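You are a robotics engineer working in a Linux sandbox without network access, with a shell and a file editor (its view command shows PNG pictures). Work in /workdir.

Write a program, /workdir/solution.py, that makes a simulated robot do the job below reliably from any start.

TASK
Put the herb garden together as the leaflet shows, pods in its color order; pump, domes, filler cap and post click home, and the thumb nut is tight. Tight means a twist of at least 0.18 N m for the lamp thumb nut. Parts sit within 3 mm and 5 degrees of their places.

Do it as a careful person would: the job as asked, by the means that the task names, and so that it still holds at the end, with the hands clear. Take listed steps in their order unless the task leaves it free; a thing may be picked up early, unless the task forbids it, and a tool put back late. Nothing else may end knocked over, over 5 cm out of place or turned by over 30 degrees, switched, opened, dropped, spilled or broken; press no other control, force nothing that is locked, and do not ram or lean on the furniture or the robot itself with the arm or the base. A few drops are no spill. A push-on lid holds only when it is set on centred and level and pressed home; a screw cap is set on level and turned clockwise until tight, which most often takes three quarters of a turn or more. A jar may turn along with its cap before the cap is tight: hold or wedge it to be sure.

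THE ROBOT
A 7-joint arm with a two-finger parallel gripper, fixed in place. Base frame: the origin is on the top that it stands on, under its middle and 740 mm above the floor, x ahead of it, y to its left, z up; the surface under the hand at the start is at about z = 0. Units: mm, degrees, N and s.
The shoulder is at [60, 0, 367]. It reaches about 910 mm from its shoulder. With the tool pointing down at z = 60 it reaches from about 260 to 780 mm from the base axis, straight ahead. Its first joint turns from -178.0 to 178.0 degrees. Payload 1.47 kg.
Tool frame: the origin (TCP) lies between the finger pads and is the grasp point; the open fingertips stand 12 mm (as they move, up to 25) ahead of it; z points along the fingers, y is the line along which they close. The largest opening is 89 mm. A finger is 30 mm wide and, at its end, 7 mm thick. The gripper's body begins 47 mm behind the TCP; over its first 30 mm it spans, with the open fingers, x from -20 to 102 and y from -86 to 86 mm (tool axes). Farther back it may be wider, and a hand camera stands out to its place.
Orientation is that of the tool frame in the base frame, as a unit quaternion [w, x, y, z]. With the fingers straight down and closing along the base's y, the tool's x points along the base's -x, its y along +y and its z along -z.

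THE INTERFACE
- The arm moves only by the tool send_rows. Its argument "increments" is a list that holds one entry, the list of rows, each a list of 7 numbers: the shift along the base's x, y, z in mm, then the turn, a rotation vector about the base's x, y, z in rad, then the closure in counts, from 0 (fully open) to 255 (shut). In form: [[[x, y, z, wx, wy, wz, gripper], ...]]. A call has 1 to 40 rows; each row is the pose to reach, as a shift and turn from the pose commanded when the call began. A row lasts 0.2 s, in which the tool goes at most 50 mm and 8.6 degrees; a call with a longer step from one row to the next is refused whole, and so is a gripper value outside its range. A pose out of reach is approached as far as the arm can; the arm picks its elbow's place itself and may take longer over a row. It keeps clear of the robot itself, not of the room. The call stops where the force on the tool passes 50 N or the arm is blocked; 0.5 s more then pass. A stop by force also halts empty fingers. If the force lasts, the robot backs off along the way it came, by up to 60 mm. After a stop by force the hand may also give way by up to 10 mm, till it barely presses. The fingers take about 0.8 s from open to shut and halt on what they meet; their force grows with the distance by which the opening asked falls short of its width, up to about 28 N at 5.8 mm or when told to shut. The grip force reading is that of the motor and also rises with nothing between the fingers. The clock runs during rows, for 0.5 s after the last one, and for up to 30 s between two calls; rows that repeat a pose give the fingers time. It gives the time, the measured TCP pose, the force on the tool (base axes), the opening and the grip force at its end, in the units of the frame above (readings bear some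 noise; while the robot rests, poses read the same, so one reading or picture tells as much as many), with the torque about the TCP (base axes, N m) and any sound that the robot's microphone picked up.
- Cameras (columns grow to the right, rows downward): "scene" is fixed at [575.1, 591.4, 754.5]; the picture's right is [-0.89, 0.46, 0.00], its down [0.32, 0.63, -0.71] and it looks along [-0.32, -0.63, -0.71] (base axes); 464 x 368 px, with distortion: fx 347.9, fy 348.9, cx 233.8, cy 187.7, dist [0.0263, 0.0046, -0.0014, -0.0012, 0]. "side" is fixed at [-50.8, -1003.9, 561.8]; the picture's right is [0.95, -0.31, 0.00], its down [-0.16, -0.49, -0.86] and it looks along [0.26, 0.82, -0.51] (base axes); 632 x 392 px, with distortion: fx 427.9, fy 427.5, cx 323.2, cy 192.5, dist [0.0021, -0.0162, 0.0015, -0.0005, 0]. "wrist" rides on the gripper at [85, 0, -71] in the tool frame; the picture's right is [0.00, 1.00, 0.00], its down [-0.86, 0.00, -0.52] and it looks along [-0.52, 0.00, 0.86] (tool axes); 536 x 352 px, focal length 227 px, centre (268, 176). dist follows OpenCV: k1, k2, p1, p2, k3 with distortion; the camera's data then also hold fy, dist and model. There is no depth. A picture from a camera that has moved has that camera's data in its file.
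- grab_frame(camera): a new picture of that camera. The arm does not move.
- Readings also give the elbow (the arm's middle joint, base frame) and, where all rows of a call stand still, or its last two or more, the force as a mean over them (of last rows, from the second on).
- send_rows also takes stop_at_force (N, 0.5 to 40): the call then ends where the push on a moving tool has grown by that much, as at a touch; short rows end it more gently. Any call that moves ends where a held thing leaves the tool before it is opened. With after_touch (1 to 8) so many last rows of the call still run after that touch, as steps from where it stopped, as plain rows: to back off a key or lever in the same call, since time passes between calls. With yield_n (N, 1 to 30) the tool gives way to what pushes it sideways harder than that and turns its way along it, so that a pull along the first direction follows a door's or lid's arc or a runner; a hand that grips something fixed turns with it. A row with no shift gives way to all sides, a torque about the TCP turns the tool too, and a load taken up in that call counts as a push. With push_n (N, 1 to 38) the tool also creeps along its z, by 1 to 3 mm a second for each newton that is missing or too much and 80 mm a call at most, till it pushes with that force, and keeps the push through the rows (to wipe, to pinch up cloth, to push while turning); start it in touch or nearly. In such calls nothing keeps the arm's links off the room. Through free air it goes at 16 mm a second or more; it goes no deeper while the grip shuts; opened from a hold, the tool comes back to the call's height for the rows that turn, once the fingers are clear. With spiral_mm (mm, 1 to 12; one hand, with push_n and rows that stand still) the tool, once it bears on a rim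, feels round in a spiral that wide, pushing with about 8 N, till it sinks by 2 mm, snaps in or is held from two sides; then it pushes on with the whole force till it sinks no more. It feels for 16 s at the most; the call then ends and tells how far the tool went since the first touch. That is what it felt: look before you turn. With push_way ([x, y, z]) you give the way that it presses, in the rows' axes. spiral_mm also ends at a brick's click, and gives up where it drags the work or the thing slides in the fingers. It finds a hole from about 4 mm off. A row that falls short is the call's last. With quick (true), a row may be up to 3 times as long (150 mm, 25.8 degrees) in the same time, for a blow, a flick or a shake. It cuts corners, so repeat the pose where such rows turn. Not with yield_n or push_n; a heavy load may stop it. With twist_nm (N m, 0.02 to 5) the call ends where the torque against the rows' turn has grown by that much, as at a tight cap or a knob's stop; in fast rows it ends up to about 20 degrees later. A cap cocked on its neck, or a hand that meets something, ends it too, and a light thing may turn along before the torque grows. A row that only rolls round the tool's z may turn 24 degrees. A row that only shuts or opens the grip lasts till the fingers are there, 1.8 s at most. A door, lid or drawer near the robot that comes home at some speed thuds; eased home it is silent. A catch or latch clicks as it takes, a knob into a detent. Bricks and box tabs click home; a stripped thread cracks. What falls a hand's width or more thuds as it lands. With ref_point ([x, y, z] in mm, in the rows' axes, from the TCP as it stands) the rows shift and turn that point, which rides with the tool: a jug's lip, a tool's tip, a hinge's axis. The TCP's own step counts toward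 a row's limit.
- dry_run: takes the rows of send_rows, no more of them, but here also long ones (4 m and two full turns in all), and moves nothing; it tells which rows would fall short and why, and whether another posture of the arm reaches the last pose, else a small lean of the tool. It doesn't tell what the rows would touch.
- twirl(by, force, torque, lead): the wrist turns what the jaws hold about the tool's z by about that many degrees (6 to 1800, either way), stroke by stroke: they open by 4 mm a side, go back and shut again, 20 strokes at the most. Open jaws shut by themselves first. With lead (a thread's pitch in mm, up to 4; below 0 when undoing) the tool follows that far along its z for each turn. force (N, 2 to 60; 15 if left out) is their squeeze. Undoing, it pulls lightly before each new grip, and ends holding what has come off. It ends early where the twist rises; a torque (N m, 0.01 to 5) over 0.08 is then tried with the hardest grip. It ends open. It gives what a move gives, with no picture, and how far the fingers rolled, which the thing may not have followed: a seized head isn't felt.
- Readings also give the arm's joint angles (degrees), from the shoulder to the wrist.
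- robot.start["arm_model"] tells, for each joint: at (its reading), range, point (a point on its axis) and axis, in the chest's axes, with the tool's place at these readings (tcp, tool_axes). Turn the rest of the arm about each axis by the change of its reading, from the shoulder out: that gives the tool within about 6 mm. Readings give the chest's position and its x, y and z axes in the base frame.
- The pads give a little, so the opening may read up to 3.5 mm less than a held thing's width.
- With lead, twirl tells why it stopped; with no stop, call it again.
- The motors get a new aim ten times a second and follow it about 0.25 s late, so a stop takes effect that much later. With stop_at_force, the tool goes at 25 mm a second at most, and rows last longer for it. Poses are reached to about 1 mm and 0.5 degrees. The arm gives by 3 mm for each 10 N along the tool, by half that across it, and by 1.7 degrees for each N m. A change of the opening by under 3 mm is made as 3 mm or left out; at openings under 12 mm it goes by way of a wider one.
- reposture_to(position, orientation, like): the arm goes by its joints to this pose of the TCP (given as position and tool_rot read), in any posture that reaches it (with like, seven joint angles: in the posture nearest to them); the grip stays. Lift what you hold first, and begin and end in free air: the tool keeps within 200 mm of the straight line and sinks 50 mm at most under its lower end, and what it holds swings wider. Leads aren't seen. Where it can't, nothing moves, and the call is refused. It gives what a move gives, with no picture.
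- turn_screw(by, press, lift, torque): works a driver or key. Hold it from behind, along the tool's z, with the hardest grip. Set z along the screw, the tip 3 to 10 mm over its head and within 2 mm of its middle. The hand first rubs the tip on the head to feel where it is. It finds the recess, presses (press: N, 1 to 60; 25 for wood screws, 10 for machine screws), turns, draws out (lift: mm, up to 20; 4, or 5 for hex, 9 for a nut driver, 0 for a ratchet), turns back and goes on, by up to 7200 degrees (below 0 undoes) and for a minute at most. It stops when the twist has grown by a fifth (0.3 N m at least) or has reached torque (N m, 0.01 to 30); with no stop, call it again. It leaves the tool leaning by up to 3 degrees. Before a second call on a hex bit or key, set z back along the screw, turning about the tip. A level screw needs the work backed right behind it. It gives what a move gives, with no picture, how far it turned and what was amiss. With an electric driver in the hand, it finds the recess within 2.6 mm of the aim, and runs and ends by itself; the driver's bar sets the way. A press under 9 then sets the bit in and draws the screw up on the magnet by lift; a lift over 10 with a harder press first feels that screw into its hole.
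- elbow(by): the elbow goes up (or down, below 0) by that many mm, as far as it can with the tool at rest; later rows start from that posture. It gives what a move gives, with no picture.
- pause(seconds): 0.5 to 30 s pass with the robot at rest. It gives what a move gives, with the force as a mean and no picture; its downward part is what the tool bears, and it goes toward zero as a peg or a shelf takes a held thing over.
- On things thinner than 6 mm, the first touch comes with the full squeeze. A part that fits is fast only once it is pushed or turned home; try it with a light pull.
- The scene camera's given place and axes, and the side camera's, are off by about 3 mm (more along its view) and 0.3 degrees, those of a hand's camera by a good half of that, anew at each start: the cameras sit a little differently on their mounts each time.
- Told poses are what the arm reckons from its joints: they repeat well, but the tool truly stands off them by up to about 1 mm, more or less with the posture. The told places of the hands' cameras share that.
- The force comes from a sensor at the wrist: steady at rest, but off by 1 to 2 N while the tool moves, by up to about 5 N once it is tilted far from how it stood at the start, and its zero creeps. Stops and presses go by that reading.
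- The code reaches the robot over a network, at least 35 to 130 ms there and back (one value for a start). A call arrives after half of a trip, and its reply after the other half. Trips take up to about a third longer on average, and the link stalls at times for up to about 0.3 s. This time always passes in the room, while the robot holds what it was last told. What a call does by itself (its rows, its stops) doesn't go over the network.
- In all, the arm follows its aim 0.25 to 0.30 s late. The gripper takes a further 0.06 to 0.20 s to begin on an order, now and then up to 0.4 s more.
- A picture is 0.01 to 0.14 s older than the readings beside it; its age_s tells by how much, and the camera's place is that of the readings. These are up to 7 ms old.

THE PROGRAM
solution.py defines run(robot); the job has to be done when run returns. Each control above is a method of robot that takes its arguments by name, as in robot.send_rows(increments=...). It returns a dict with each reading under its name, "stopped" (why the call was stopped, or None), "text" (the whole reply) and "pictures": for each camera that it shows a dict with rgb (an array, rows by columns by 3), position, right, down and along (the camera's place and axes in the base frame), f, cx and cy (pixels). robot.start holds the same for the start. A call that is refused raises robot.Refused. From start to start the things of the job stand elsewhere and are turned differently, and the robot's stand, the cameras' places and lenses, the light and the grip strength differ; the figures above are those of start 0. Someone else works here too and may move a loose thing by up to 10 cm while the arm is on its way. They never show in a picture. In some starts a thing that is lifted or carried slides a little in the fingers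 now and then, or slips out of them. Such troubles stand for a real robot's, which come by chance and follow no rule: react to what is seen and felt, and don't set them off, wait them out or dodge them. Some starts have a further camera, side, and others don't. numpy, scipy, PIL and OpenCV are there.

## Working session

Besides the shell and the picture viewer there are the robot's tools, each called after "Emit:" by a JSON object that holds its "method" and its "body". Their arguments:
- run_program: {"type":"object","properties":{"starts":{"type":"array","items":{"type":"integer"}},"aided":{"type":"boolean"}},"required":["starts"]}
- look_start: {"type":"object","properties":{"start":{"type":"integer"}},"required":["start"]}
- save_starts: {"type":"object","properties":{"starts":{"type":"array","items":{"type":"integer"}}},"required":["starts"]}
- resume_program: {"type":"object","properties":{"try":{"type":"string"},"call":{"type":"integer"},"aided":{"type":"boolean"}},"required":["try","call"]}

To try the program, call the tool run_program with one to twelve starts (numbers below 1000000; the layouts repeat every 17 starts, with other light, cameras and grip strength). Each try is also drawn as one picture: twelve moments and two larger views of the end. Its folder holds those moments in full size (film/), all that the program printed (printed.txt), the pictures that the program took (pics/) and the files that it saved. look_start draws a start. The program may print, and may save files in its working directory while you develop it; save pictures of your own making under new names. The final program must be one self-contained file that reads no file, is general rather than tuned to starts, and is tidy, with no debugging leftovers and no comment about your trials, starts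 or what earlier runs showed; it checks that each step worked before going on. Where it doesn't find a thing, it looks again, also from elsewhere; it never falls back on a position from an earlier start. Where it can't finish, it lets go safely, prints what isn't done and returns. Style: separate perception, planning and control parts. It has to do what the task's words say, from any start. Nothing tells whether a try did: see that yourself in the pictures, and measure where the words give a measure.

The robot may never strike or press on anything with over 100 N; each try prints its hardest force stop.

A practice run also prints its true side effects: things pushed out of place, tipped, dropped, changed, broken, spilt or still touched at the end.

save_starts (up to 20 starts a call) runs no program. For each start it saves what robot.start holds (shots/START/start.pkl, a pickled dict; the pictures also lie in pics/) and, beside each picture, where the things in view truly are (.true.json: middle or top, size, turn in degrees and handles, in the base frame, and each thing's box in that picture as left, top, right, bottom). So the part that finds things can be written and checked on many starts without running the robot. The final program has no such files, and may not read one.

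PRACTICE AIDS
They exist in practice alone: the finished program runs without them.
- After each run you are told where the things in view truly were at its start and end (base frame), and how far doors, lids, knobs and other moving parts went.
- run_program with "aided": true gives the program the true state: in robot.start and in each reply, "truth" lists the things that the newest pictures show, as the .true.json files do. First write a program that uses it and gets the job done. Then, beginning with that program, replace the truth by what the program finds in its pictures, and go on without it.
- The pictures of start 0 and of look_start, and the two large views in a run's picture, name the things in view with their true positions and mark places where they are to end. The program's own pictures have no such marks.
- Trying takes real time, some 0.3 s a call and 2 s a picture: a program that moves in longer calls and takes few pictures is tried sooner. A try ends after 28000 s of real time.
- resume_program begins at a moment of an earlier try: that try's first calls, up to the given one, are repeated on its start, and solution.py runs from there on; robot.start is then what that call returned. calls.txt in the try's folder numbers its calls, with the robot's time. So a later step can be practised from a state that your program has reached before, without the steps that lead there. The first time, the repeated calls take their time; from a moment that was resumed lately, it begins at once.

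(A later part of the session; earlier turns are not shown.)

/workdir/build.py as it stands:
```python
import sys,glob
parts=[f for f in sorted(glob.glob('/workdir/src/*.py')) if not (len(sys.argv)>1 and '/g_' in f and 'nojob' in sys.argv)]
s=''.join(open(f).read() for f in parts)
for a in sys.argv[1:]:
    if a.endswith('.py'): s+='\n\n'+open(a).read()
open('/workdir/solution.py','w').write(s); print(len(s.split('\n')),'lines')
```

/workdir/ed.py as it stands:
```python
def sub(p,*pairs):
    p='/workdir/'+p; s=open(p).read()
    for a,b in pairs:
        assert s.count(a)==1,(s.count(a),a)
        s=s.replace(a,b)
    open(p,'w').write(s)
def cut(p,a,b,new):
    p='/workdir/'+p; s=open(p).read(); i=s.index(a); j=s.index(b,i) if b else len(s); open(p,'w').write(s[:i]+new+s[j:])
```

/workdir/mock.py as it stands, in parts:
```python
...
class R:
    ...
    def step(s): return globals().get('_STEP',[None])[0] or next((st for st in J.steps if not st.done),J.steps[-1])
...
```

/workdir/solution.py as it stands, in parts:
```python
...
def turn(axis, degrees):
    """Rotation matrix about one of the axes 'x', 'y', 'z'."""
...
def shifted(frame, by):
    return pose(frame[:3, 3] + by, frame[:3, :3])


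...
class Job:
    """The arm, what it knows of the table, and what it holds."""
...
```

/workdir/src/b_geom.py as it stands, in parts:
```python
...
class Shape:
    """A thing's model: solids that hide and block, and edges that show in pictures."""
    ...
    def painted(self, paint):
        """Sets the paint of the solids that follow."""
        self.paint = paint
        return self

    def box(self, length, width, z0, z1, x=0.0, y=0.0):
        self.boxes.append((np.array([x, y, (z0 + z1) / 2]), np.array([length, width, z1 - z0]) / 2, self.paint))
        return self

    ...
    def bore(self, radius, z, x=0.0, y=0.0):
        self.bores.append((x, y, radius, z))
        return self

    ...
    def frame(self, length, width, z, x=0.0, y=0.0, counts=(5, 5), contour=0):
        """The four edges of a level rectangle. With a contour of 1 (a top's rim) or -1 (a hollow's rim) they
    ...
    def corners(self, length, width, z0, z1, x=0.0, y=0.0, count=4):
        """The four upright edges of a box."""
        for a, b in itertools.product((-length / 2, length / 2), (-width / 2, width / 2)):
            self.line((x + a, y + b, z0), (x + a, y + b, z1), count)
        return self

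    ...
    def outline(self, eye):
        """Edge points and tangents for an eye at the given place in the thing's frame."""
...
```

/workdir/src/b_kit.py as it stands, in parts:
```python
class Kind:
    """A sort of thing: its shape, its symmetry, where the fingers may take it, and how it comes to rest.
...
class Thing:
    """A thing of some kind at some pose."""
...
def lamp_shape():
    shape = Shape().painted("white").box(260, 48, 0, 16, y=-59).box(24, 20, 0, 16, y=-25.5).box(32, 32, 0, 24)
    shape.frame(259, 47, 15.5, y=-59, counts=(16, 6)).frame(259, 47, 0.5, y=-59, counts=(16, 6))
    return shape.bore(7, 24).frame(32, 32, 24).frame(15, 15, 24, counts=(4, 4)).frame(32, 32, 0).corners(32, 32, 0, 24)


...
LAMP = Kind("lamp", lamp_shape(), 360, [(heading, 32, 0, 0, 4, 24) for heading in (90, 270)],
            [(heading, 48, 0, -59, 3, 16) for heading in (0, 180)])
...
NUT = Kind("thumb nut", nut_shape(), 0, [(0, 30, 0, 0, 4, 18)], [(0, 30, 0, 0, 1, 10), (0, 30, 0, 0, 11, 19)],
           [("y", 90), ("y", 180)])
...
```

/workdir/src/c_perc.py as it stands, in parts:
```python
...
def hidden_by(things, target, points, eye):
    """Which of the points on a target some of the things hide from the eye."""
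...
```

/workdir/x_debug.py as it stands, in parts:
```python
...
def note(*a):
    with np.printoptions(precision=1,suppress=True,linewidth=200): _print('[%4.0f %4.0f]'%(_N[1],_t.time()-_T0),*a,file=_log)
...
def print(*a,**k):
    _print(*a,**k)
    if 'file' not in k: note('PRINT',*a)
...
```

```bash
cd /workdir && cat mock.py; sed -n 1,70p src/b_kit.py; cat x_deck.py
```

```text
"""kinematic mock: python3 mock.py layout [fault ...]; fault = drop:kind:rest | proud:kind | block:kind | jam"""
import sys,os,pickle,glob
os.makedirs('/tmp/mk',exist_ok=True); os.chdir('/tmp/mk')
exec(''.join(open(f).read() for f in sorted(glob.glob('/workdir/src/*.py'))))
KINDS={k.name:k for k in KIT}
def scene_of(n):
    outline,things=pickle.load(open(f'/workdir/sc/{n%17}.pkl','rb')); sc=Scene(outline)
    for name,p in things: sc.add(Thing(KINDS[name],p))
    return sc
F=[f.replace('_',' ').split(':') for f in sys.argv[2:]]; TRUE=scene_of(int(sys.argv[1]))
def fault(a,k=None):
    for f in F:
        if f[0]==a and (k is None or f[1]==k.name): F.remove(f); return f
class R:
    class Refused(Exception): pass
    def __init__(s):
        s.tool=tool_pose((400,-100,330),90); s.w=88.8; s.c=0; s.held=None; s.t=0; s.parts=TRUE.loose; s.turns=0; s.fast=[]; s.start=s.rep()
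    def rep(s,stopped=None,heard=None,f=0):
        x,y,z,w=Rotation.from_matrix(s.tool[:3,:3]).as_quat(); j=easiest_posture(s.tool)[1]; s.j=j if j is not None else s.j; s.t+=1
        if s.held: s.held[0].pose=s.tool@s.held[1]
        return {'time':s.t,'tool_rot':[w,x,y,z],'position':s.tool[:3,3].tolist(),'joint angles':s.j,'gripper_width':s.w,'force':[0,0,f],'stopped':stopped,'heard':heard}
    def step(s): return globals().get('_STEP',[None])[0] or next((st for st in J.steps if not st.done),J.steps[-1])
    def floor(s):
        if s.held:
            p=Thing(s.held[0].kind,s.tool@s.held[1]); t=s.step().target.pose
            low=p.pose[2,3]-t[2,3]-(10 if p.kind is NUT else 1.4*(p.kind in CLICKING)) if apart(p.pose,t)<5 else carry(p.pose,p.kind.skin)[:,2].min()
            return s.tool[2,3]-low+(20 if getattr(s,'blocked',0) and apart(p.pose,t)<5 else 0)
        for p in s.parts:
            tip=carry(s.tool,(0,0,fingertip(s.w)))
            if s.w<15 and p.kind is s.step().kind and p.kind in CROWNS and np.linalg.norm(tip[:2]-p.pose[:2,3])<20: return s.tool[2,3]-(tip[2]-abs(s.tool[2,0])*14-p.pose[2,3]-CROWNS[p.kind][1])
        return -1e9
    def send_rows(s,increments,stop_at_force=None,**k):
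        rows=np.array(increments[0]); assert 1<=len(rows)<=40; T=s.tool; c=rows[-1,6]
        d=np.diff(np.vstack([np.zeros(6),rows[:,:6]]),axis=0); assert np.linalg.norm(d[:,:3],axis=1).max()<=50 and np.degrees(np.linalg.norm(d[:,3:],axis=1)).max()<12
        if c!=s.c:
            s.c=c; s.w=float(np.interp(c,(0,150,200,255),(88.8,36.4,19.6,0)))
            if s.held and s.w>s.held[2]:
                if fault('proud',s.held[0].kind): s.held[0].pose=raised(s.held[0].pose,8)
                if s.tool[2,3]>100 and apart(s.held[0].pose,s.step().target.pose)>8 and carry(s.held[0].pose,s.held[0].kind.skin)[:,2].min()>20: p=s.held[0]; p.pose=free_spots(TRUE,p,p.kind.rests[p.kind is GAUGE or p.kind is POST])[1].pose
                s.held=None; s.blocked=0
            elif c in (255,counts_for(42)):
                for p in s.parts:
                    if p.kind is s.step().kind and p.distance(np.array([carry(s.tool,(0,0,z)) for z in (5,10,15,20)])).min()<9 and s.tool[2,3]<carry(p.pose,p.kind.skin)[:,2].max()+20: s.w=G[0].width-1; s.held=(p,inverse(s.tool)@p.pose,s.w); s.blocked=fault('block',p.kind)
        fl=s.floor(); s.tool=pose(T[:3,3]+rows[-1,:3],cv2.Rodrigues(rows[-1,3:6])[0]@T[:3,:3])
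        if s.held and rows[-1,2]>50:
            f=fault('drop',s.held[0].kind)
            if f: p=s.held[0]; p.pose=free_spots(TRUE,p,p.kind.rests[int(f[2])])[1].pose; s.held=None; s.w=0; return s.rep('held thing left')
        if s.tool[2,3]<fl-1e-6:
            s.tool[2,3]=fl
            if stop_at_force: return s.rep('the force changed by as much as was asked')
            st=s.step()
            if st.kind in CLICKING and not getattr(s,'blocked',0) and (not s.held or st.kind is not DOME): return s.rep(None,'snap')
            return s.rep(f=50)
        return s.rep()
    def reposture_to(s,position,orientation,like): s.tool=forward(np.array(like))[3]; return s.rep()
    def grab_frame(s,camera): return {'pictures':{'wrist':None}}
    def twirl(s,by,torque,lead):
        p=s.held[0] if s.held else next(p for p in s.parts if p.kind is NUT); s.held=None; s.w=44; s.c=counts_for(44); s.turns=max(0,s.turns+by)
        p.pose=raised(s.step().target.pose,max(0,10-s.turns/180))
        return s.rep('twist rose' if s.turns>=1800 or fault('jam') else 'no room' if fault('room') else None)
class View:
    def __init__(s,pic,tool,opening,mount): s.tool=tool
def sight_again(scene,thing,views,shift=4):
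    ok=any(p.kind is thing.kind and np.linalg.norm(p.middle-thing.middle)<5 for p in ROB.parts); return Sighting(Thing(thing.kind,thing.pose),ok*1.,Fit(ok*1.,50))
def align(*a): return Fit(1,50)
def likeness_of(*a): return None
Load.follow=lambda s,v:None
def read_table(scene,views,*a,**k):
    for p in ROB.parts:
        if scene.lacking([p.kind]) and not any(t.kind is p.kind and np.linalg.norm(p.middle-t.middle)<15 for t in scene.things): scene.add(Thing(p.kind,p.pose))
def find_again(*a): return True
def look_in_holder(*a): pass
class Seeker:
    def __init__(s,scene,kind,views): s.scene,s.kind,s.clues=scene,kind,views
    def sightings(s,c,rad,n):
        return [Sighting(Thing(p.kind,p.pose),.6,Fit(.6,50)) for p in ROB.parts if p.kind is s.kind and np.linalg.norm(p.middle[:2]-np.array(c)[:2])<rad and not any(t.kind is p.kind and np.linalg.norm(p.middle-t.middle)<15 for t in s.scene.things)]
def _survey(self):
    global J; J=self; self.scene=scene_of(int(sys.argv[1])); self.steps=leaflet_steps(self.scene.first(TANK),POD_COLOURS)
Job.survey=_survey
G=[None]; _tk=Job.take
def _take(self,t,**k): G[0]=t.grip; return _tk(self,t,**k)
Job.take=_take
exec(open('/workdir/x_debug.py').read().replace("_log=open('log.txt'","_log=open('log%s.txt'%sys.argv[1]").replace("; pickle.dump(_TR,open('trace.pkl','wb'))",""))
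if fault('fault'): exec(open('/workdir/x_fault.py').read())
ROB=R(); run(ROB)


class Kind:
    """A sort of thing: its shape, its symmetry, where the fingers may take it, and how it comes to rest.

    period   turn about its z after which it looks the same (0 if it is round)
    bands    (heading, width, x, y, lowest, highest): the jaws close to that width across that
             heading, on the line x, y between those heights
    spares   further bands, which do for moving it about but not for fitting it
    topples  (axis, degrees) by which it may lie turned after a fall
    stance   its pose when it stands as the kit is laid out
    """

    def __init__(self, name, shape, period=360, bands=(), spares=(), topples=(), stance=np.eye(4)):
        self.name, self.shape, self.period = name, shape, period
        self.bands, self.spares, self.topples, self.stance = bands, spares, topples, stance
        self.low, self.high = shape.bounds()
        self.middle = (self.low + self.high) / 2
        self.radius = float(np.linalg.norm(self.high - self.low)) / 2

    def rests(self):
        """Its poses at rest over the table: the stance, then the toppled ones."""
        toppled = [pose(rot=turn(axis, degrees)) for axis, degrees in self.topples]
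        return [self.stance, *(raised(frame, -carry(frame, self.shape.skin(3)[0])[:, 2].min()) for frame in toppled)]

    def skin(self):
        return self.shape.skin(np.clip(self.radius / 8, 5, 14))[0]

    def spins(self):
        """The turns about its z that leave it the same."""
        return [upright(0, 0, 0, yaw) for yaw in np.arange(0, 360, self.period or 15)]


class Thing:
    """A thing of some kind at some pose."""

    def __init__(self, kind, frame):
        self.kind, self.pose = kind, frame

    @property
    def middle(self):
        return carry(self.pose, self.kind.middle)

    @property
    def stands(self):
        return self.pose[2, 2] > 0.9

    @property
    def rest(self):
        """The number of its kind's rest that is nearest to how it lies."""
        return int(np.argmax([max((rest @ spin)[2, :3] @ self.pose[2, :3] for spin in self.kind.spins)
                              for rest in self.kind.rests]))

    def distance(self, points):
        return self.kind.shape.distance(carry(inverse(self.pose), points))

    def hides(self, points, eye, grow=-0.3):
        back = inverse(self.pose)
        return self.kind.shape.hides(carry(back, points), carry(back, eye), grow)


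POD_PLACES = (-108.0, -36.0, 36.0, 108.0)
POD_ROW, FRONT_ROW, SOCKET = 22.0, -35.0, 81.0
POLE = np.array([-110.0, 175.0])
POD_COLOURS = ("green", "purple", "yellow", "red")


_ls=leaflet_steps
def leaflet_steps(tank,order):
    s=_ls(tank,order); return s
_lay=Job.lay_in; _ONCE=[1]
def _lay_in(self,step,goal):
    if _ONCE:
        _ONCE.pop(); t=self.scene.built[0].pose; d=t[:3,0]*(9.0 if t[0,0]>0 or t[1,0]>0 else -9.0)
        for th in self.scene.built: th.pose=shifted(th.pose,d)
        goal=shifted(goal,d); note('FAULT',d)
    return _lay(self,step,goal)
Job.lay_in=_lay_in
_sv2=Job.survey
def _survey2(self): _sv2(self); del self.steps[3:]
Job.survey=_survey2
```

```bash
cd /workdir && cat src/c_perc.py
```

```text
# =============================================================================
# 2. Perception
# =============================================================================

# Each paint's range of hue (None: neutral), saturation and brightness.
PAINTS = {
    "white": (None, (-1, 0.17), (0.36, 2)),
    "grey": (None, (-1, 0.19), (0.11, 0.58)),
    "dark": (None, (-1, 0.24), (0.05, 0.42)),
    "black": (None, (-1, 0.42), (-1, 0.21)),
    "metal": (None, (-1, 0.28), (0.15, 2)),
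    "brown": (None, (-1, 2), (-1, 0.27)),
    "hole": (None, (-1, 2), (-1, 0.3)),
    "wood": ((24, 43), (0.3, 0.78), (0.1, 2)),
    "lit wood": ((24, 43), (0.3, 0.72), (0.2, 2)),
    "shade": (None, (-1, 0.24), (0.27, 2)),
    "sky": ((160, 228), (0.05, 0.42), (0.36, 2)),
    "blue": ((205, 240), (0.45, 2), (0.12, 2)),
    "teal": ((155, 196), (0.3, 2), (0.12, 2)),
    "green": ((95, 148), (0.33, 2), (0.15, 2)),
    "purple": ((252, 310), (0.27, 2), (0.15, 2)),
    "yellow": ((43, 66), (0.58, 2), (0.25, 2)),
    "red": ((-14, 14), (0.42, 2), (0.2, 2)),
    "orange": ((14, 31), (0.63, 2), (0.25, 2)),
}
IN_SHADE = {"white": "shade"}       # what a paint may look like where little light falls
WOOD_TINT = np.array([1.29, 1.0, 0.64])


def within(values, low, high, softness):
    """1 well inside a range, 0 well outside of it."""
    return np.clip(np.minimum(values - low, high - values) / (2 * softness) + 0.5, 0, 1)


def paint_map(rgb, paint):
    """How well each pixel of a picture (values 0 to 1) fits a paint."""
    if paint == "print":    # white with fine lines all over it
        paper = paint_map(rgb, "white")
        lines = cv2.morphologyEx(rgb[..., 1], cv2.MORPH_BLACKHAT, np.ones((5, 5), np.uint8)) > 0.06
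        inked = cv2.GaussianBlur(np.float32(lines) * cv2.dilate(paper, np.ones((5, 5), np.uint8)), (0, 0), 14)
        return np.minimum(inked / 0.05, 1) * np.minimum(2 * cv2.GaussianBlur(paper, (0, 0), 4), 1)
    hue, saturation, value = cv2.split(cv2.cvtColor(rgb, cv2.COLOR_RGB2HSV))
    saturation = saturation * value / (value + 0.03)
    hues, saturations, values = PAINTS[paint]
    if hues is None:    # shade is bluish, so a cool tint counts for less
        fit, saturation = 1.0, saturation * (1 - 0.55 * within(hue, 150, 260, 15))
    else:
        half = (hues[1] - hues[0]) / 2
        fit = within(wrap(hue - hues[0] - half), -half, half, 3)
    return fit * within(saturation, *saturations, 0.04) * within(value, *values, 0.04)


class Mount:
    """What is learnt about the hand camera: how it sits against what it is told to, and its colour balance."""

    def __init__(self):
        self.error = np.zeros(6)
        self.balance = np.ones(3, np.float32)

    def balance_on_wood(self, pictures):
        """Takes the colour cast out, by the wooden top that fills much of the pictures."""
        pixels = np.vstack([np.asarray(picture["rgb"], np.float32)[::4, ::4].reshape(-1, 3) for picture in pictures])
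        hue, saturation, value = cv2.cvtColor(pixels[None], cv2.COLOR_RGB2HSV)[0].T
        wood = pixels[(hue > 15) & (hue < 50) & (saturation > 0.35) & (value > 50)]
        if len(wood) > 500:
            self.balance = np.clip(WOOD_TINT / np.median(wood / wood[:, 1:2], axis=0), 0.8, 1.25).astype(np.float32)


class View:
    """One picture of the hand camera, with the gripper as it stood."""

    def __init__(self, picture, tool, opening, mount):
        axes = np.c_[picture["right"], picture["down"], picture["along"]]
        self.told = pose(picture["position"], Rotation.from_matrix(axes).as_matrix())
        self.focal, self.centre = picture["f"], np.array([picture["cx"], picture["cy"]]) - 0.5
        self.rgb = np.minimum(np.asarray(picture["rgb"], np.float32) / 255 * mount.balance, 1)
        self.lab = cv2.GaussianBlur(cv2.cvtColor(self.rgb, cv2.COLOR_RGB2Lab), (0, 0), 0.6)
        self.size = np.array(self.rgb.shape[1::-1])
        self.tool, self.mount = tool, mount
        self.gripper = Thing(gripper_kind(round(opening)), tool)
        self.framed = np.zeros(self.rgb.shape[:2], bool)
        self.framed[2:-16, 2:-2] = True
        self.open = self.framed & ~self._covered()
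        self.maps = {}

    @property
    def camera(self):
        return self.told @ nudge(self.mount.error)

    @property
    def eye(self):
        return self.camera[:3, 3]

    def from_tool(self):
        """The same view with the tool's frame in place of the base frame."""
        own = copy.copy(self)
        own.told, own.tool, own.gripper = inverse(self.tool) @ self.told, np.eye(4), Thing(self.gripper.kind, np.eye(4))
        return own

    def _covered(self):
        """Mask of the pixels that show the gripper."""
        width, height = self.size
        columns, rows = np.meshgrid(np.arange(0, width, 2) + 0.5, np.arange(0, height, 2) + 0.5)
        rays = np.c_[(np.c_[columns.ravel(), rows.ravel()] - self.centre) / self.focal, np.ones(rows.size)]
        back = inverse(self.tool) @ self.camera
        covered = self.gripper.kind.shape.hides(carry(back, 400 * rays), carry(back, 25 * rays), 1.0)
        return cv2.resize(covered.reshape(rows.shape).astype(np.uint8), (width, height), None, 0, 0, 0).astype(bool)

    def project(self, points):
        camera = self.camera
        local = (np.asarray(points) - camera[:3, 3]) @ camera[:3, :3]
        return self.focal * local[..., :2] / np.maximum(local[..., 2:], 1e-3) + self.centre

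    def index(self, points):
        """Row and column of the pixels that show the points; those outside fall on the masked border."""
        pixels = np.clip(self.project(points) + 0.5, 0, self.size - 1).astype(np.int32)
        return pixels[..., 1], pixels[..., 0]

    def shows(self, points):
        return self.open[self.index(points)]

    def fit_of(self, paints):
        """How well each pixel fits any of the paints; 0 where the gripper is."""
        if paints not in self.maps:
            if len(self.maps) > 5:
                self.maps.clear()
            self.maps[paints] = np.max([paint_map(self.rgb, paint) for paint in paints], axis=0) * self.open
        return self.maps[paints]

    def sample(self, image, pixels):
        pixels = pixels.astype(np.float32)
        return cv2.remap(image, pixels[..., 0], pixels[..., 1], cv2.INTER_CUBIC, borderMode=cv2.BORDER_REPLICATE)


# ---- Measuring a pose by edges ----------------------------------------------

def hidden_by(things, target, points, eye):
    """Which of the points on a target some of the things hide from the eye."""
    hidden = np.zeros(len(points), bool)
    way = target.middle - eye
    for thing in things:
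        nearest = eye + np.clip((thing.middle - eye) @ way / (way @ way), 0, 1) * way
        if np.linalg.norm(thing.middle - nearest) < thing.kind.radius + target.kind.radius:
            hidden |= thing.hides(points, eye, -0.3 if thing is target else 0.3)
    return hidden


class Edges:
    """A thing's edge points as one view should show them, and the picture's edges near each."""

    def __init__(self, view, thing, others, on_gripper=False):
        camera = view.camera
        eye = camera[:3, 3]
        points, tangents = thing.kind.shape.outline(carry(inverse(thing.pose), eye))
        points, tangents = carry(thing.pose, points), tangents @ thing.pose[:3, :3].T
        depth = (points - eye) @ camera[:3, 2]
        along = view.project(points + tangents) - view.project(points)
        keep = (depth > 30) & (np.linalg.norm(along, axis=1) * depth > 0.25 * view.focal)
        keep &= view.framed[view.index(points)]
        if not on_gripper:
            behind = keep & ~view.shows(points)
            keep[behind] = (depth[behind] < 135) & ~view.gripper.hides(points[behind], eye, -1.5)
        keep[keep] = ~hidden_by([thing, *(other for other in others if other is not thing)], thing, points[keep], eye)
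        self.view, self.points, self.tangents = view, points[keep], tangents[keep]
        self.pixels, self.along = view.project(self.points), unit(along[keep])
        self.normals = np.c_[-self.along[:, 1], self.along[:, 0]]
        local = np.c_[view.focal * self.normals, -(self.normals * (self.pixels - view.centre)).sum(axis=1)]
        self.slopes = (local / depth[keep, None]) @ camera[:3, :3].T

    def gains(self, frame):
        """Pixels that each point moves across its edge for each mm and degree along and about a frame's axes."""
        moments = np.cross(self.points - frame[:3, 3], self.slopes)
        return np.c_[self.slopes @ frame[:3, :3], np.radians(moments @ frame[:3, :3])]

    def marks(self, reach):
        """Offsets (pixels) and strengths (0 to 1) of the picture's edges across each point."""
        steps = np.arange(-reach - 1, reach + 1.1, 0.5)
        if not len(self.points):
            return np.zeros((2, 0, len(steps) - 4))
        line = self.pixels[:, None] + steps[:, None] * self.normals[:, None]
        left, middle, right = (self.view.sample(self.view.lab, line + s * self.along[:, None]) for s in (-1, 0, 1))
        mean = (left + middle + right) / 3
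        across = np.linalg.norm(mean[:, 2:] - mean[:, :-2], axis=2)
        along = np.linalg.norm(right - left, axis=2)[:, 2:-2] / 2
        before, here, after = across[:, :-2], across[:, 1:-1] + 1e-6, across[:, 2:]
        offsets = steps[2:-2] + 0.25 * np.clip((after - before) / np.maximum(2 * here - before - after, 1e-6), -1, 1)
        strongest = cv2.dilate(here, np.ones((1, 11), np.uint8))
        strength = here ** 2 / (here ** 2 + 2.0 ** 2) * np.clip(1 - (along / here) ** 2, 0, 1)
        strength *= np.minimum(2.5 * here / strongest, 1) ** 2
        return offsets, strength * ((here >= after) & (here > before))


def nearest_marks(edges, width):
    """Offset and weight of the picture's edge that each point belongs to."""
    offsets, strengths = (np.vstack(part) for part in zip(*(e.marks(3) for e in edges)))
    weights = strengths * np.exp(-0.5 * (offsets / width) ** 2)
    best = np.arange(len(weights)), weights.argmax(axis=1)
    return offsets[best], weights[best]


def best_shift(edges, frame, doubt):
    """Tries a grid of motions within the doubt; gives the one that lies best on edges and the grid's steps."""
    gains = np.vstack([e.gains(frame) for e in edges])
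    gain = np.sqrt((gains ** 2).mean(axis=0)) * 1.5
    counts = np.minimum(np.floor(gain * doubt / 0.8), 8).astype(int)
    counts[np.argsort(gain * doubt)[:3]] = 0
    steps = doubt / np.maximum(counts, 1)
    grid = np.array(list(itertools.product(*(np.arange(-n, n + 1) for n in counts)))) * steps
    moves = grid @ gains.T
    reach = int(min(np.abs(moves).max() + 2, 40))
    width = max(0.7, 0.5 * (gain * steps * (counts > 0)).max())
    strengths = np.vstack([e.marks(reach)[1] for e in edges])
    spread = np.zeros_like(strengths)
    for shift in range(-int(5 * width), int(5 * width) + 1):
        spread = np.maximum(spread, np.roll(strengths, shift, axis=1) * np.exp(-0.5 * (shift / 2 / width) ** 2))
    columns = np.clip(np.round(2 * (moves + reach)), 0, spread.shape[1] - 1).astype(int)
    scores = spread[np.arange(len(gains)), columns].mean(axis=1)
    scores -= 0.02 * ((grid / np.maximum(doubt, 1e-9)) ** 2).sum(axis=1)
    return grid[scores.argmax()], np.where(counts > 0, steps, doubt), width


class Fit:
    """How a model lies on the pictures: the share of its edge points that met an edge, and their number."""

    def __init__(self, support=0.0, count=0):
        self.support, self.count = support, count


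def align(things, views, others, frame, doubt):
    """Moves a rigid group of things onto the pictures' edges.

    doubt tells how far (mm, degrees) the group may be off along and about the frame's axes.
    """
    doubt, moved = np.array(doubt, float), np.zeros(6)
    starts = [thing.pose for thing in things]

    def edges_after(motion):
        for thing, start in zip(things, starts):
            thing.pose = frame @ nudge(motion) @ inverse(frame) @ start
        return [Edges(view, thing, [*things, *others]) for view in views for thing in things]

    left, width = doubt, np.inf
    for _ in range(3):
        edges = edges_after(moved)
        if sum(len(e.points) for e in edges) < 8:
            return Fit()
        if width > 0.7:
            shift, left, width = best_shift(edges, frame @ pose(moved[:3]), left)
            moved = moved + shift
    stiffness = np.diag((0.6 / np.maximum(doubt, 1e-4)) ** 2)
    for width in (1.2, 0.8, 0.6):
        edges = edges_after(moved)
        if sum(len(e.points) for e in edges) < 8:
            return Fit()
        gains = np.vstack([e.gains(frame @ pose(moved[:3])) for e in edges])
        offsets, weights = nearest_marks(edges, width)
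        normal = gains.T @ (gains * weights[:, None]) + stiffness
        moved = moved + np.linalg.solve(normal, gains.T @ (weights * offsets) - stiffness @ moved)
    edges_after(moved)
    return Fit(weights.mean(), len(weights))


def likeness_of(thing, view, others):
    """A kind that has a thing's edges exactly where a view shows them, in the tool's frame. The edges that
    other things hide stay as they are modelled."""
    edges, shape = Edges(view, thing, []), Shape().box(0, 0, 0, 0)
    offsets, weights = nearest_marks([edges], 1.0)
    hidden = hidden_by(others, thing, edges.points, view.eye)
    points = edges.points + edges.slopes * (offsets * ~hidden / (edges.slopes ** 2).sum(axis=1))[:, None]
    keep = hidden | (weights > 0.25)
    shape.edge(carry(inverse(view.tool), points[keep]), edges.tangents[keep] @ view.tool[:3, :3])
    return Kind(thing.kind.name, shape)


def level_frame(thing):
    return pose(thing.middle)


def level_doubt(thing, shift, degrees):
    """Doubt about a thing that rests on something level; a standing round one has no turn to find."""
    spins = thing.kind.period == 0 and abs(thing.pose[2, 2]) > 0.9
    return shift, shift, 0, 0, 0, 0 if spins else degrees


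def near_match(edges, width):
    return edges, *nearest_marks([edges], width)


def far_match(view, thing, others):
    """A thing's edges in a view, and the offsets and weights of the picture's edges, which may lie far from them."""
    seen, others = Thing(thing.kind, thing.pose), [other for other in others if other is not thing]
    fit = align([seen], [view], others, level_frame(seen), level_doubt(seen, 12, 2))
    edges, offsets, weights = near_match(Edges(view, seen, others), 0.8)
    moves = edges.points - carry(thing.pose @ inverse(seen.pose), edges.points)
    return edges, offsets + (moves * edges.slopes).sum(axis=1), weights * (fit.support > 0.6 and fit.count > 45)


def calibrate(mount, things, views, others):
    """Finds the camera's mounting error from the open fingers and from things that many views show."""
    prior = np.r_[0.2 / np.array([2, 2, 2.5, 0.25, 0.25, 0.25]), np.full(3 * len(things), 0.02)]
    for width, finger_width in ((None, 0), (None, 0), (1.5, 0), (1, 0), (0.7, 0), (0.7, 2), (0.6, 1.2), (0.6, 0.6)):
        sights = [(near_match(Edges(view, thing, others), width) if width else far_match(view, thing, others), number)
                  for number, thing in enumerate(things) for view in views]
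        if finger_width:
            sights += [(near_match(Edges(view, Thing(OPEN_FINGERS, view.tool), [], True), finger_width), None)
                       for view in views[::2]]
        normal, pull = np.diag(prior ** 2), -prior ** 2 * np.r_[mount.error, np.zeros(3 * len(things))]
        for (edges, offsets, weights), number in sights:
            gains = np.zeros((len(edges.points), len(prior)))
            gains[:, :6] = -edges.gains(edges.view.camera)
            if number is not None:
                gains[:, 6 + 3 * number:9 + 3 * number] = edges.gains(level_frame(things[number]))[:, (0, 1, 5)]
            normal, pull = normal + gains.T @ (gains * weights[:, None]), pull + gains.T @ (weights * offsets)
        step = np.linalg.solve(normal, pull)
        mount.error = mount.error + step[:6]
        for thing, (x, y, yaw) in zip(things, step[6:].reshape(-1, 3)):
            frame = level_frame(thing)
            thing.pose = frame @ upright(x, y, 0, yaw) @ inverse(frame) @ thing.pose


# ---- Finding things by their paint ------------------------------------------

def painted_part(kind):
    """The kind without its unpainted solids, and without those that mirror the table while it stands."""
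    shape = Shape()
    shape.boxes = [box for box in kind.shape.boxes if box[-1] not in (None, "metal")]
    shape.cones = [cone for cone in kind.shape.cones if cone[-1]]
    return Kind(kind.name, shape)


class Template:
    """A kind in its stance over the origin: spots that show its paints, and spots round it that don't."""

    def __init__(self, kind):
        painted, rest, rng = painted_part(kind), kind.stance, np.random.default_rng(0)
        middle = carry(rest, painted.middle)
        self.kind, self.rest = kind, shifted(rest, (-middle[0], -middle[1], 0))
        self.middle, self.radius = np.array([0, 0, middle[2]]), painted.radius
        self.period = kind.period if abs(rest[2, 2]) > 0.99 else 360
        thing = Thing(painted, self.rest)
        points, paints = painted.shape.skin(np.clip(self.radius / 16, 2.5, 9))
        keep = np.ones(len(points), bool)
        for x, y, radius, _ in kind.shape.bores:
            keep &= np.hypot(points[:, 0] - x, points[:, 1] - y) > radius + 2
        points, paints = carry(self.rest, points[keep]), paints[keep]
        nudges = 1.2 * np.array([(1, 0, 0), (-1, 0, 0), (0, 1, 0), (0, -1, 0)])
        on_top = ~thing.hides(points, 1e5 * UP) & np.all([self._over(thing, points + n) for n in nudges], axis=0)

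        def some(spots, count):
            return spots[rng.permutation(len(spots))[:count]]

        tops = [paint for paint in sorted(set(paints[on_top])) if (paints[on_top] == paint).sum() > 1]
        self.paints = tuple(sorted(set(paints)))
        self.groups = [((paint,), some(points[on_top & (paints == paint)], 30), 0.55 / len(tops)) for paint in tops]
        self.groups.append((self.paints, some(self.middle + 0.9 * (points - self.middle), 40), 0.45))
        margin = max(9, self.radius / 8)
        around = points[rng.integers(len(points), size=3000)] + rng.uniform(-margin, margin, (3000, 3)) * (1, 1, 0)
        around = around[(thing.distance(around) > 0.4 * margin) & ~self._over(thing, around)]
        slants = [turn("z", heading) @ (250, 0, 500) for heading in range(0, 360, 45)]
        backed = np.sum([thing.hides(around - slant, around + slant) for slant in slants], axis=0)
        around = around[backed <= np.median(backed)]
        self.groups.append((tuple(tops), some(around, 50), -0.6))
        if kind.shape.bores:
            mouths = carry(self.rest, [(x, y, z) for x, y, _, z in kind.shape.bores])
            rims = [(x, y, z) + (radius + 3) * turn("z", heading)[:, 0]
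                    for x, y, radius, z in kind.shape.bores for heading in range(0, 360, 60)]
            self.groups += [(tuple(tops), mouths, -0.25), (tuple(tops), carry(self.rest, rims), 0.25)]
        self.width = float(np.ptp(points[:, :2], axis=0).min())

    @staticmethod
    def _over(thing, points):
        """Which points lie over or under the thing."""
        return thing.hides(points * (1, 1, 0) - 5 * UP, 1e5 * UP, 0.0)

    def pose_at(self, place, yaw):
        return pose(place, turn("z", yaw)) @ self.rest

    def sights(self, places, views, others):
        """For each view: the places at which it may show the thing, and how much it counts there."""
        result, middles = [], places + self.middle
        for view in views:
            eye = view.eye
            if self.radius > 60:
                near = unit(middles - eye) @ view.camera[:3, 2] > 0.5
            else:
                near = view.shows(middles)
                for thing in others:
                    near[near] = ~thing.hides(middles[near], eye)
            if near.any():
                result.append((view, near, (300 / np.linalg.norm(middles[near] - eye, axis=1)) ** 3))
        return result

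    def match(self, places, yaw, sights, groups=None):
        """How well the views' colours fit the thing at each of the places; about 0.8 for a true one."""
        score = np.zeros(len(places))
        for paints, spots, share in groups or self.groups:
            fitting, shown = np.full(len(places), 0.005 if share < 0 else 0.0), np.full(len(places), 0.01)
            for view, near, weight in sights:
                index = view.index(places[near, None] + spots @ turn("z", yaw).T)
                fitting[near] += weight * view.fit_of(paints)[index].mean(axis=1)
                shown[near] += weight * view.open[index].mean(axis=1)
            score += share * fitting / shown
        return score

    def proposals(self, views, others, places, step, count):
        """The best matches among a grid of places, as (match, pose)."""
        core = self.middle + 0.2 * self.width * np.array([(1, 0, 0), (-1, 0, 0), (0, 1, 0), (0, -1, 0), (0, 0, 0)])
        places = places[self.match(places, 0, self.sights(places, views, []), [(self.paints, core, 1.0)]) > 0.25]
        sights = self.sights(places, views, others)
        turn_step = float(np.clip(np.degrees(1.6 * step / self.radius), 6, 20))
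        yaws = np.arange(0, self.period or 1, turn_step)
        matches = np.array([self.match(places, yaw, sights) for yaw in yaws])
        found = []
        while matches.size and len(found) < count and matches.max() > 0.2:
            row, column = np.unravel_index(matches.argmax(), matches.shape)
            found.append(self._sharpen(places[column], yaws[row], step, turn_step, views, others))
            close = np.linalg.norm(places - places[column], axis=1) < 0.6 * self.width
            matches[np.ix_(np.abs(wrap(yaws - yaws[row], self.period or 360)) < 40, close)] = 0
        return found

    def _sharpen(self, place, yaw, step, turn_step, views, others):
        shifts = np.linspace(-step, step, 5)
        places = place + np.array([(x, y, 0) for x in shifts for y in shifts])
        sights = self.sights(places, views, others)
        yaws = yaw + np.linspace(-turn_step, turn_step, 5) if self.period else [0.0]
        matches = np.array([self.match(places, one, sights) for one in yaws])
        row, column = np.unravel_index(matches.argmax(), matches.shape)
        return matches.max(), self.pose_at(places[column], yaws[row])


@functools.lru_cache(maxsize=None)
def template_of(kind):
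    return Template(kind)


class Sighting:
    """A thing that the pictures may show, and how good the evidence is."""

    def __init__(self, thing, match, fit):
        self.thing, self.match, self.fit = thing, match, fit
        self.score = match + fit.support


def grid_of(centre, radius, step):
    """Level grid of places round a centre."""
    line = span(-radius, radius, step)
    grid = np.stack(np.meshgrid(line, line, [0.0]), axis=-1).reshape(-1, 3)
    return centre + grid[np.hypot(grid[:, 0], grid[:, 1]) <= radius]


def views_of(thing, views):
    return [view for view in views if view.shows(carry(thing.pose, thing.kind.skin[::7])).any()]


def search(template, views, scene, count):
    """Sightings of a kind that stands on the table as the kit is laid out, best first."""
    step, others = float(np.clip(template.width / 8, 3.5, 16)), scene.blinds
    places = scene.vacant(grid_of(np.zeros(3), 1000, step))
    sightings = []
    for match, frame in template.proposals(views, others, places, step, count):
        thing = Thing(template.kind, frame)
        doubt = level_doubt(thing, max(1.5 * step, template.radius / 5), 8)
        fit = align([thing], views_of(thing, views), others, level_frame(thing), doubt)
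        sightings.append(Sighting(thing, match, fit))
    return sorted(sightings, key=lambda sighting: -sighting.score)
```

```bash
cd /workdir && sed -i 's/(10 if p.kind is NUT else/(8 if p.kind is NUT else/; s/max(0,10-s.turns\/180)/max(0,8-s.turns\/225)/' mock.py && python3 build.py x_debug.py && (time OMP_NUM_THREADS=1 timeout 550 python3 mock.py 16 | tail -3)
```

```text
3035 lines
The herb garden is put together.
real	1m49.311s
user	1m49.049s
sys	0m0.042s
```

```bash
cd /workdir && cat src/b_geom.py | sed -n 110,241p; cat > t114.py <<'E'
import glob
exec(''.join(open(f).read() for f in sorted(glob.glob('/workdir/src/*.py'))))
rng=np.random.default_rng(0)
def shape2():
    shape = Shape().painted("white").box(260, 48, 0, 16, y=-59).box(24, 20, 0, 16, y=-25.5).box(32, 32, 0, 24)
    return shape.bore(7, 24).frame(32, 32, 24).frame(15, 15, 24, counts=(4, 4)).frame(32, 32, 0).corners(32, 32, 0, 24)
K2=Kind('lamp',shape2()); print(K2.low,K2.high,LAMP.low,LAMP.high)
d=0
for i in range(300):
    eye=rng.normal(size=3); eye=eye/np.linalg.norm(eye)*rng.uniform(120,600); n=[]
    for k in (LAMP,K2):
        t=Thing(k,np.eye(4)); p,_=k.shape.outline(eye); n.append(int((~hidden_by([t],t,p,eye)).sum()))
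    d+=n[0]!=n[1]
print('differs',d,n)
E
OMP_NUM_THREADS=1 python3 t114.py
```

```text
    def cone(self, r0, z0, r1, z1, x=0.0, y=0.0, limb=0):
        self.cones.append((x, y, r0, z0, r1, z1, self.paint))
        if limb:
            self.limbs.append((x, y, r0, z0, r1, z1, limb))
        return self

    def fillet(self, radius, z, rounding):
        self.fillets.append((radius, z, rounding))
        return self

    def bore(self, radius, z, x=0.0, y=0.0):
        self.bores.append((x, y, radius, z))
        return self

    def edge(self, points, tangents, back=(0, 0, 0)):
        self.points = np.vstack([self.points, points])
        self.tangents = np.vstack([self.tangents, np.broadcast_to(tangents, points.shape)])
        self.backs = np.vstack([self.backs, np.broadcast_to(back, points.shape)])
        return self

    def line(self, a, b, count=8, back=(0, 0, 0)):
        a, b = np.array(a, float), np.array(b, float)
        along = 0.08 + 0.84 * (np.arange(count)[:, None] + 0.5) / count
        return self.edge(a + along * (b - a), unit(b - a), back)

    def frame(self, length, width, z, x=0.0, y=0.0, counts=(5, 5), contour=0):
        """The four edges of a level rectangle. With a contour of 1 (a top's rim) or -1 (a hollow's rim) they
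        count only where they stand against what is behind them."""
        a, b = length / 2, width / 2
        for s in (-1, 1):
            self.line((x - a, y + s * b, z), (x + a, y + s * b, z), counts[0], (0, s * contour, 0))
            self.line((x + s * a, y - b, z), (x + s * a, y + b, z), counts[1], (s * contour, 0, 0))
        return self

    def corners(self, length, width, z0, z1, x=0.0, y=0.0, count=4):
        """The four upright edges of a box."""
        for a, b in itertools.product((-length / 2, length / 2), (-width / 2, width / 2)):
            self.line((x + a, y + b, z0), (x + a, y + b, z1), count)
        return self

    def ring(self, radius, z, x=0.0, y=0.0, count=32):
        angle = 2 * np.pi * (np.arange(count) + 0.5) / count
        c, s, zero = np.cos(angle), np.sin(angle), np.zeros(count)
        return self.edge(np.c_[x + radius * c, y + radius * s, zero + z], np.c_[-s, c, zero])

    def outline(self, eye):
        """Edge points and tangents for an eye at the given place in the thing's frame."""
        showing = ((eye - self.points) * self.backs).sum(axis=1) <= 0
        points, tangents = [self.points[showing]], [self.tangents[showing]]
        for x, y, r0, z0, r1, z1, count in self.limbs:
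            away = max(np.hypot(eye[0] - x, eye[1] - y), 1e-6)
            cosine = (r0 + (r1 - r0) / (z1 - z0) * (eye[2] - z0)) / away
            along = (np.arange(count)[:, None] + 0.5) / count
            for side in (-1, 1) if abs(cosine) < 1 else ():
                angle = np.arctan2(eye[1] - y, eye[0] - x) + side * np.arccos(cosine)
                c, s = np.cos(angle), np.sin(angle)
                a, b = np.array([x + r0 * c, y + r0 * s, z0]), np.array([x + r1 * c, y + r1 * s, z1])
                points.append(a + along * (b - a))
                tangents.append(np.tile(unit(b - a), (count, 1)))
        for radius, z, rounding in self.fillets:
            angle = np.radians(np.arange(0, 360, 7.5))
            outward = np.c_[np.cos(angle), np.sin(angle), 0 * angle]
            across, above = outward @ eye - (radius - rounding), eye[2] - (z - rounding)
            for side in (-1, 1):
                spread = np.arccos(rounding / np.maximum(np.hypot(across, above), rounding))
                slope = wrap(np.arctan2(above, across) + side * spread, 2 * np.pi)
                normals = np.cos(slope)[:, None] * outward + np.sin(slope)[:, None] * UP
                rim = (radius - rounding) * outward + (z - rounding) * UP + rounding * normals
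                real = (slope > 0) & (slope < np.pi / 2)
                points.append(rim[real])
                tangents.append(unit(np.cross(normals, eye - rim))[real])
        return np.vstack(points), np.vstack(tangents)

    def skin(self, step):
        """Points on the solids' surfaces, about a step apart, and the paint of each."""
        patches = []
        for middle, half, paint in self.boxes:
            grid = np.stack(np.meshgrid(*(span(-h, h, step) for h in half)), axis=-1).reshape(-1, 3)
            patches.append((middle + grid[(np.abs(grid) > half - 1e-6).any(axis=1)], paint))
        for x, y, r0, z0, r1, z1, paint in self.cones:
            levels = span(z0, z1, step)
            circles = list(zip(np.interp(levels, (z0, z1), (r0, r1)), levels))
            circles += [(r, z) for rim, z in ((r0, z0), (r1, z1)) for r in span(0, rim, step)[:-1]]
            for radius, z in circles:
                angle = span(0, 2 * np.pi, min(step / max(radius, 1e-6), 0.8))[:-1] if radius else np.zeros(1)
                patches.append((np.c_[x + radius * np.cos(angle), y + radius * np.sin(angle), z + 0 * angle], paint))
        points = np.vstack([patch for patch, _ in patches])
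        paints = np.array([paint for patch, paint in patches for _ in patch], object)
        outside = self.distance(points) > -0.3
        return points[outside], paints[outside]

    def hides(self, points, eye, grow=-0.3):
        """Which of the points (in the thing's frame) this shape hides from the eye."""
        way = eye - points
        way = np.where(np.abs(way) < 1e-9, 1e-9, way)
        hidden = np.zeros(len(points), bool)
        for middle, half, _ in self.boxes:
            a, b = (middle - half - grow - points) / way, (middle + half + grow - points) / way
            first, last = np.minimum(a, b).max(axis=1), np.maximum(a, b).min(axis=1)
            hidden |= np.maximum(first, 0) < np.minimum(last, 1)
        for x, y, r0, z0, r1, z1, _ in self.cones:
            a, b = (z0 - grow - points[:, 2]) / way[:, 2], (z1 + grow - points[:, 2]) / way[:, 2]
            first, last = np.maximum(np.minimum(a, b), 0), np.minimum(np.maximum(a, b), 1)
            slope = (r1 - r0) / (z1 - z0)
            radius, widen = r0 + grow + slope * (points[:, 2] - z0), slope * way[:, 2]
            off = points[:, :2] - (x, y)
            square = (way[:, :2] ** 2).sum(axis=1) - widen ** 2
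            linear = (off * way[:, :2]).sum(axis=1) - radius * widen
            rest = (off ** 2).sum(axis=1) - radius ** 2
            deepest = np.clip(-linear / np.where(np.abs(square) < 1e-9, 1e-9, square), first, last)
            for t in (first, last, deepest):
                hidden |= (first < last) & (square * t * t + 2 * linear * t + rest < 0)
        return hidden

    def distance(self, points):
        """Distance of points (in the thing's frame) from the solids, below 0 inside."""
        beyond = [np.abs(points - middle) - half for middle, half, _ in self.boxes]
        for x, y, r0, z0, r1, z1, _ in self.cones:
            radius = np.interp(points[:, 2], (z0, z1), (r0, r1))
            beyond.append(np.c_[np.hypot(points[:, 0] - x, points[:, 1] - y) - radius,
                                np.abs(points[:, 2] - (z0 + z1) / 2) - (z1 - z0) / 2])
        return np.min([np.linalg.norm(np.maximum(out, 0), axis=1) + np.minimum(out.max(axis=1), 0)
                       for out in beyond], axis=0)

    def bounds(self):
        """Lowest and highest corner of the box round all solids."""
        corners = [middle + s * half for middle, half, _ in self.boxes for s in (-1, 1)]
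        for x, y, r0, z0, r1, z1, _ in self.cones:
            r = max(r0, r1)
            corners += [(x - r, y - r, z0), (x + r, y + r, z1)]
        return np.min(corners, axis=0), np.max(corners, axis=0)
[-130.  -83.    0.] [130.  16.  24.] [-130.  -83.    0.] [130.  16.  24.]
differs 0 [42, 42]
```

```bash
cd /workdir && python3 - <<'E'
from ed import sub
sub('src/b_kit.py',("    shape.frame(259, 47, 15.5, y=-59, counts=(16, 6)).frame(259, 47, 0.5, y=-59, counts=(16, 6))\n",""))
E
cat > x_aim.py <<'E'
_pi=Job.push_in; _sos=Job.set_on_stud; _ONCE={LAMP:1,NUT:1}
def _off(self,step,goal,size):
    if _ONCE.pop(step.kind,0):
        d=size*turn('z',float(np.random.default_rng(int(abs(goal[0,3])*100)).uniform(0,360)))[:,0]; note('FAULT',step.name,d)
        return shifted(goal,d)
    return goal
Job.push_in=lambda self,step,goal:_pi(self,step,_off(self,step,goal,3.0))
Job.set_on_stud=lambda self,step,goal:_sos(self,step,_off(self,step,goal,3.0))
_sv2=Job.survey
def _survey2(self): _sv2(self); del self.steps[:-3]
Job.survey=_survey2
E
python3 build.py x_debug.py x_aim.py && OMP_NUM_THREADS=1 timeout 550 python3 -c "
import solution" && rm -f log.txt; echo ok
```

```text
3047 lines
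ok
```

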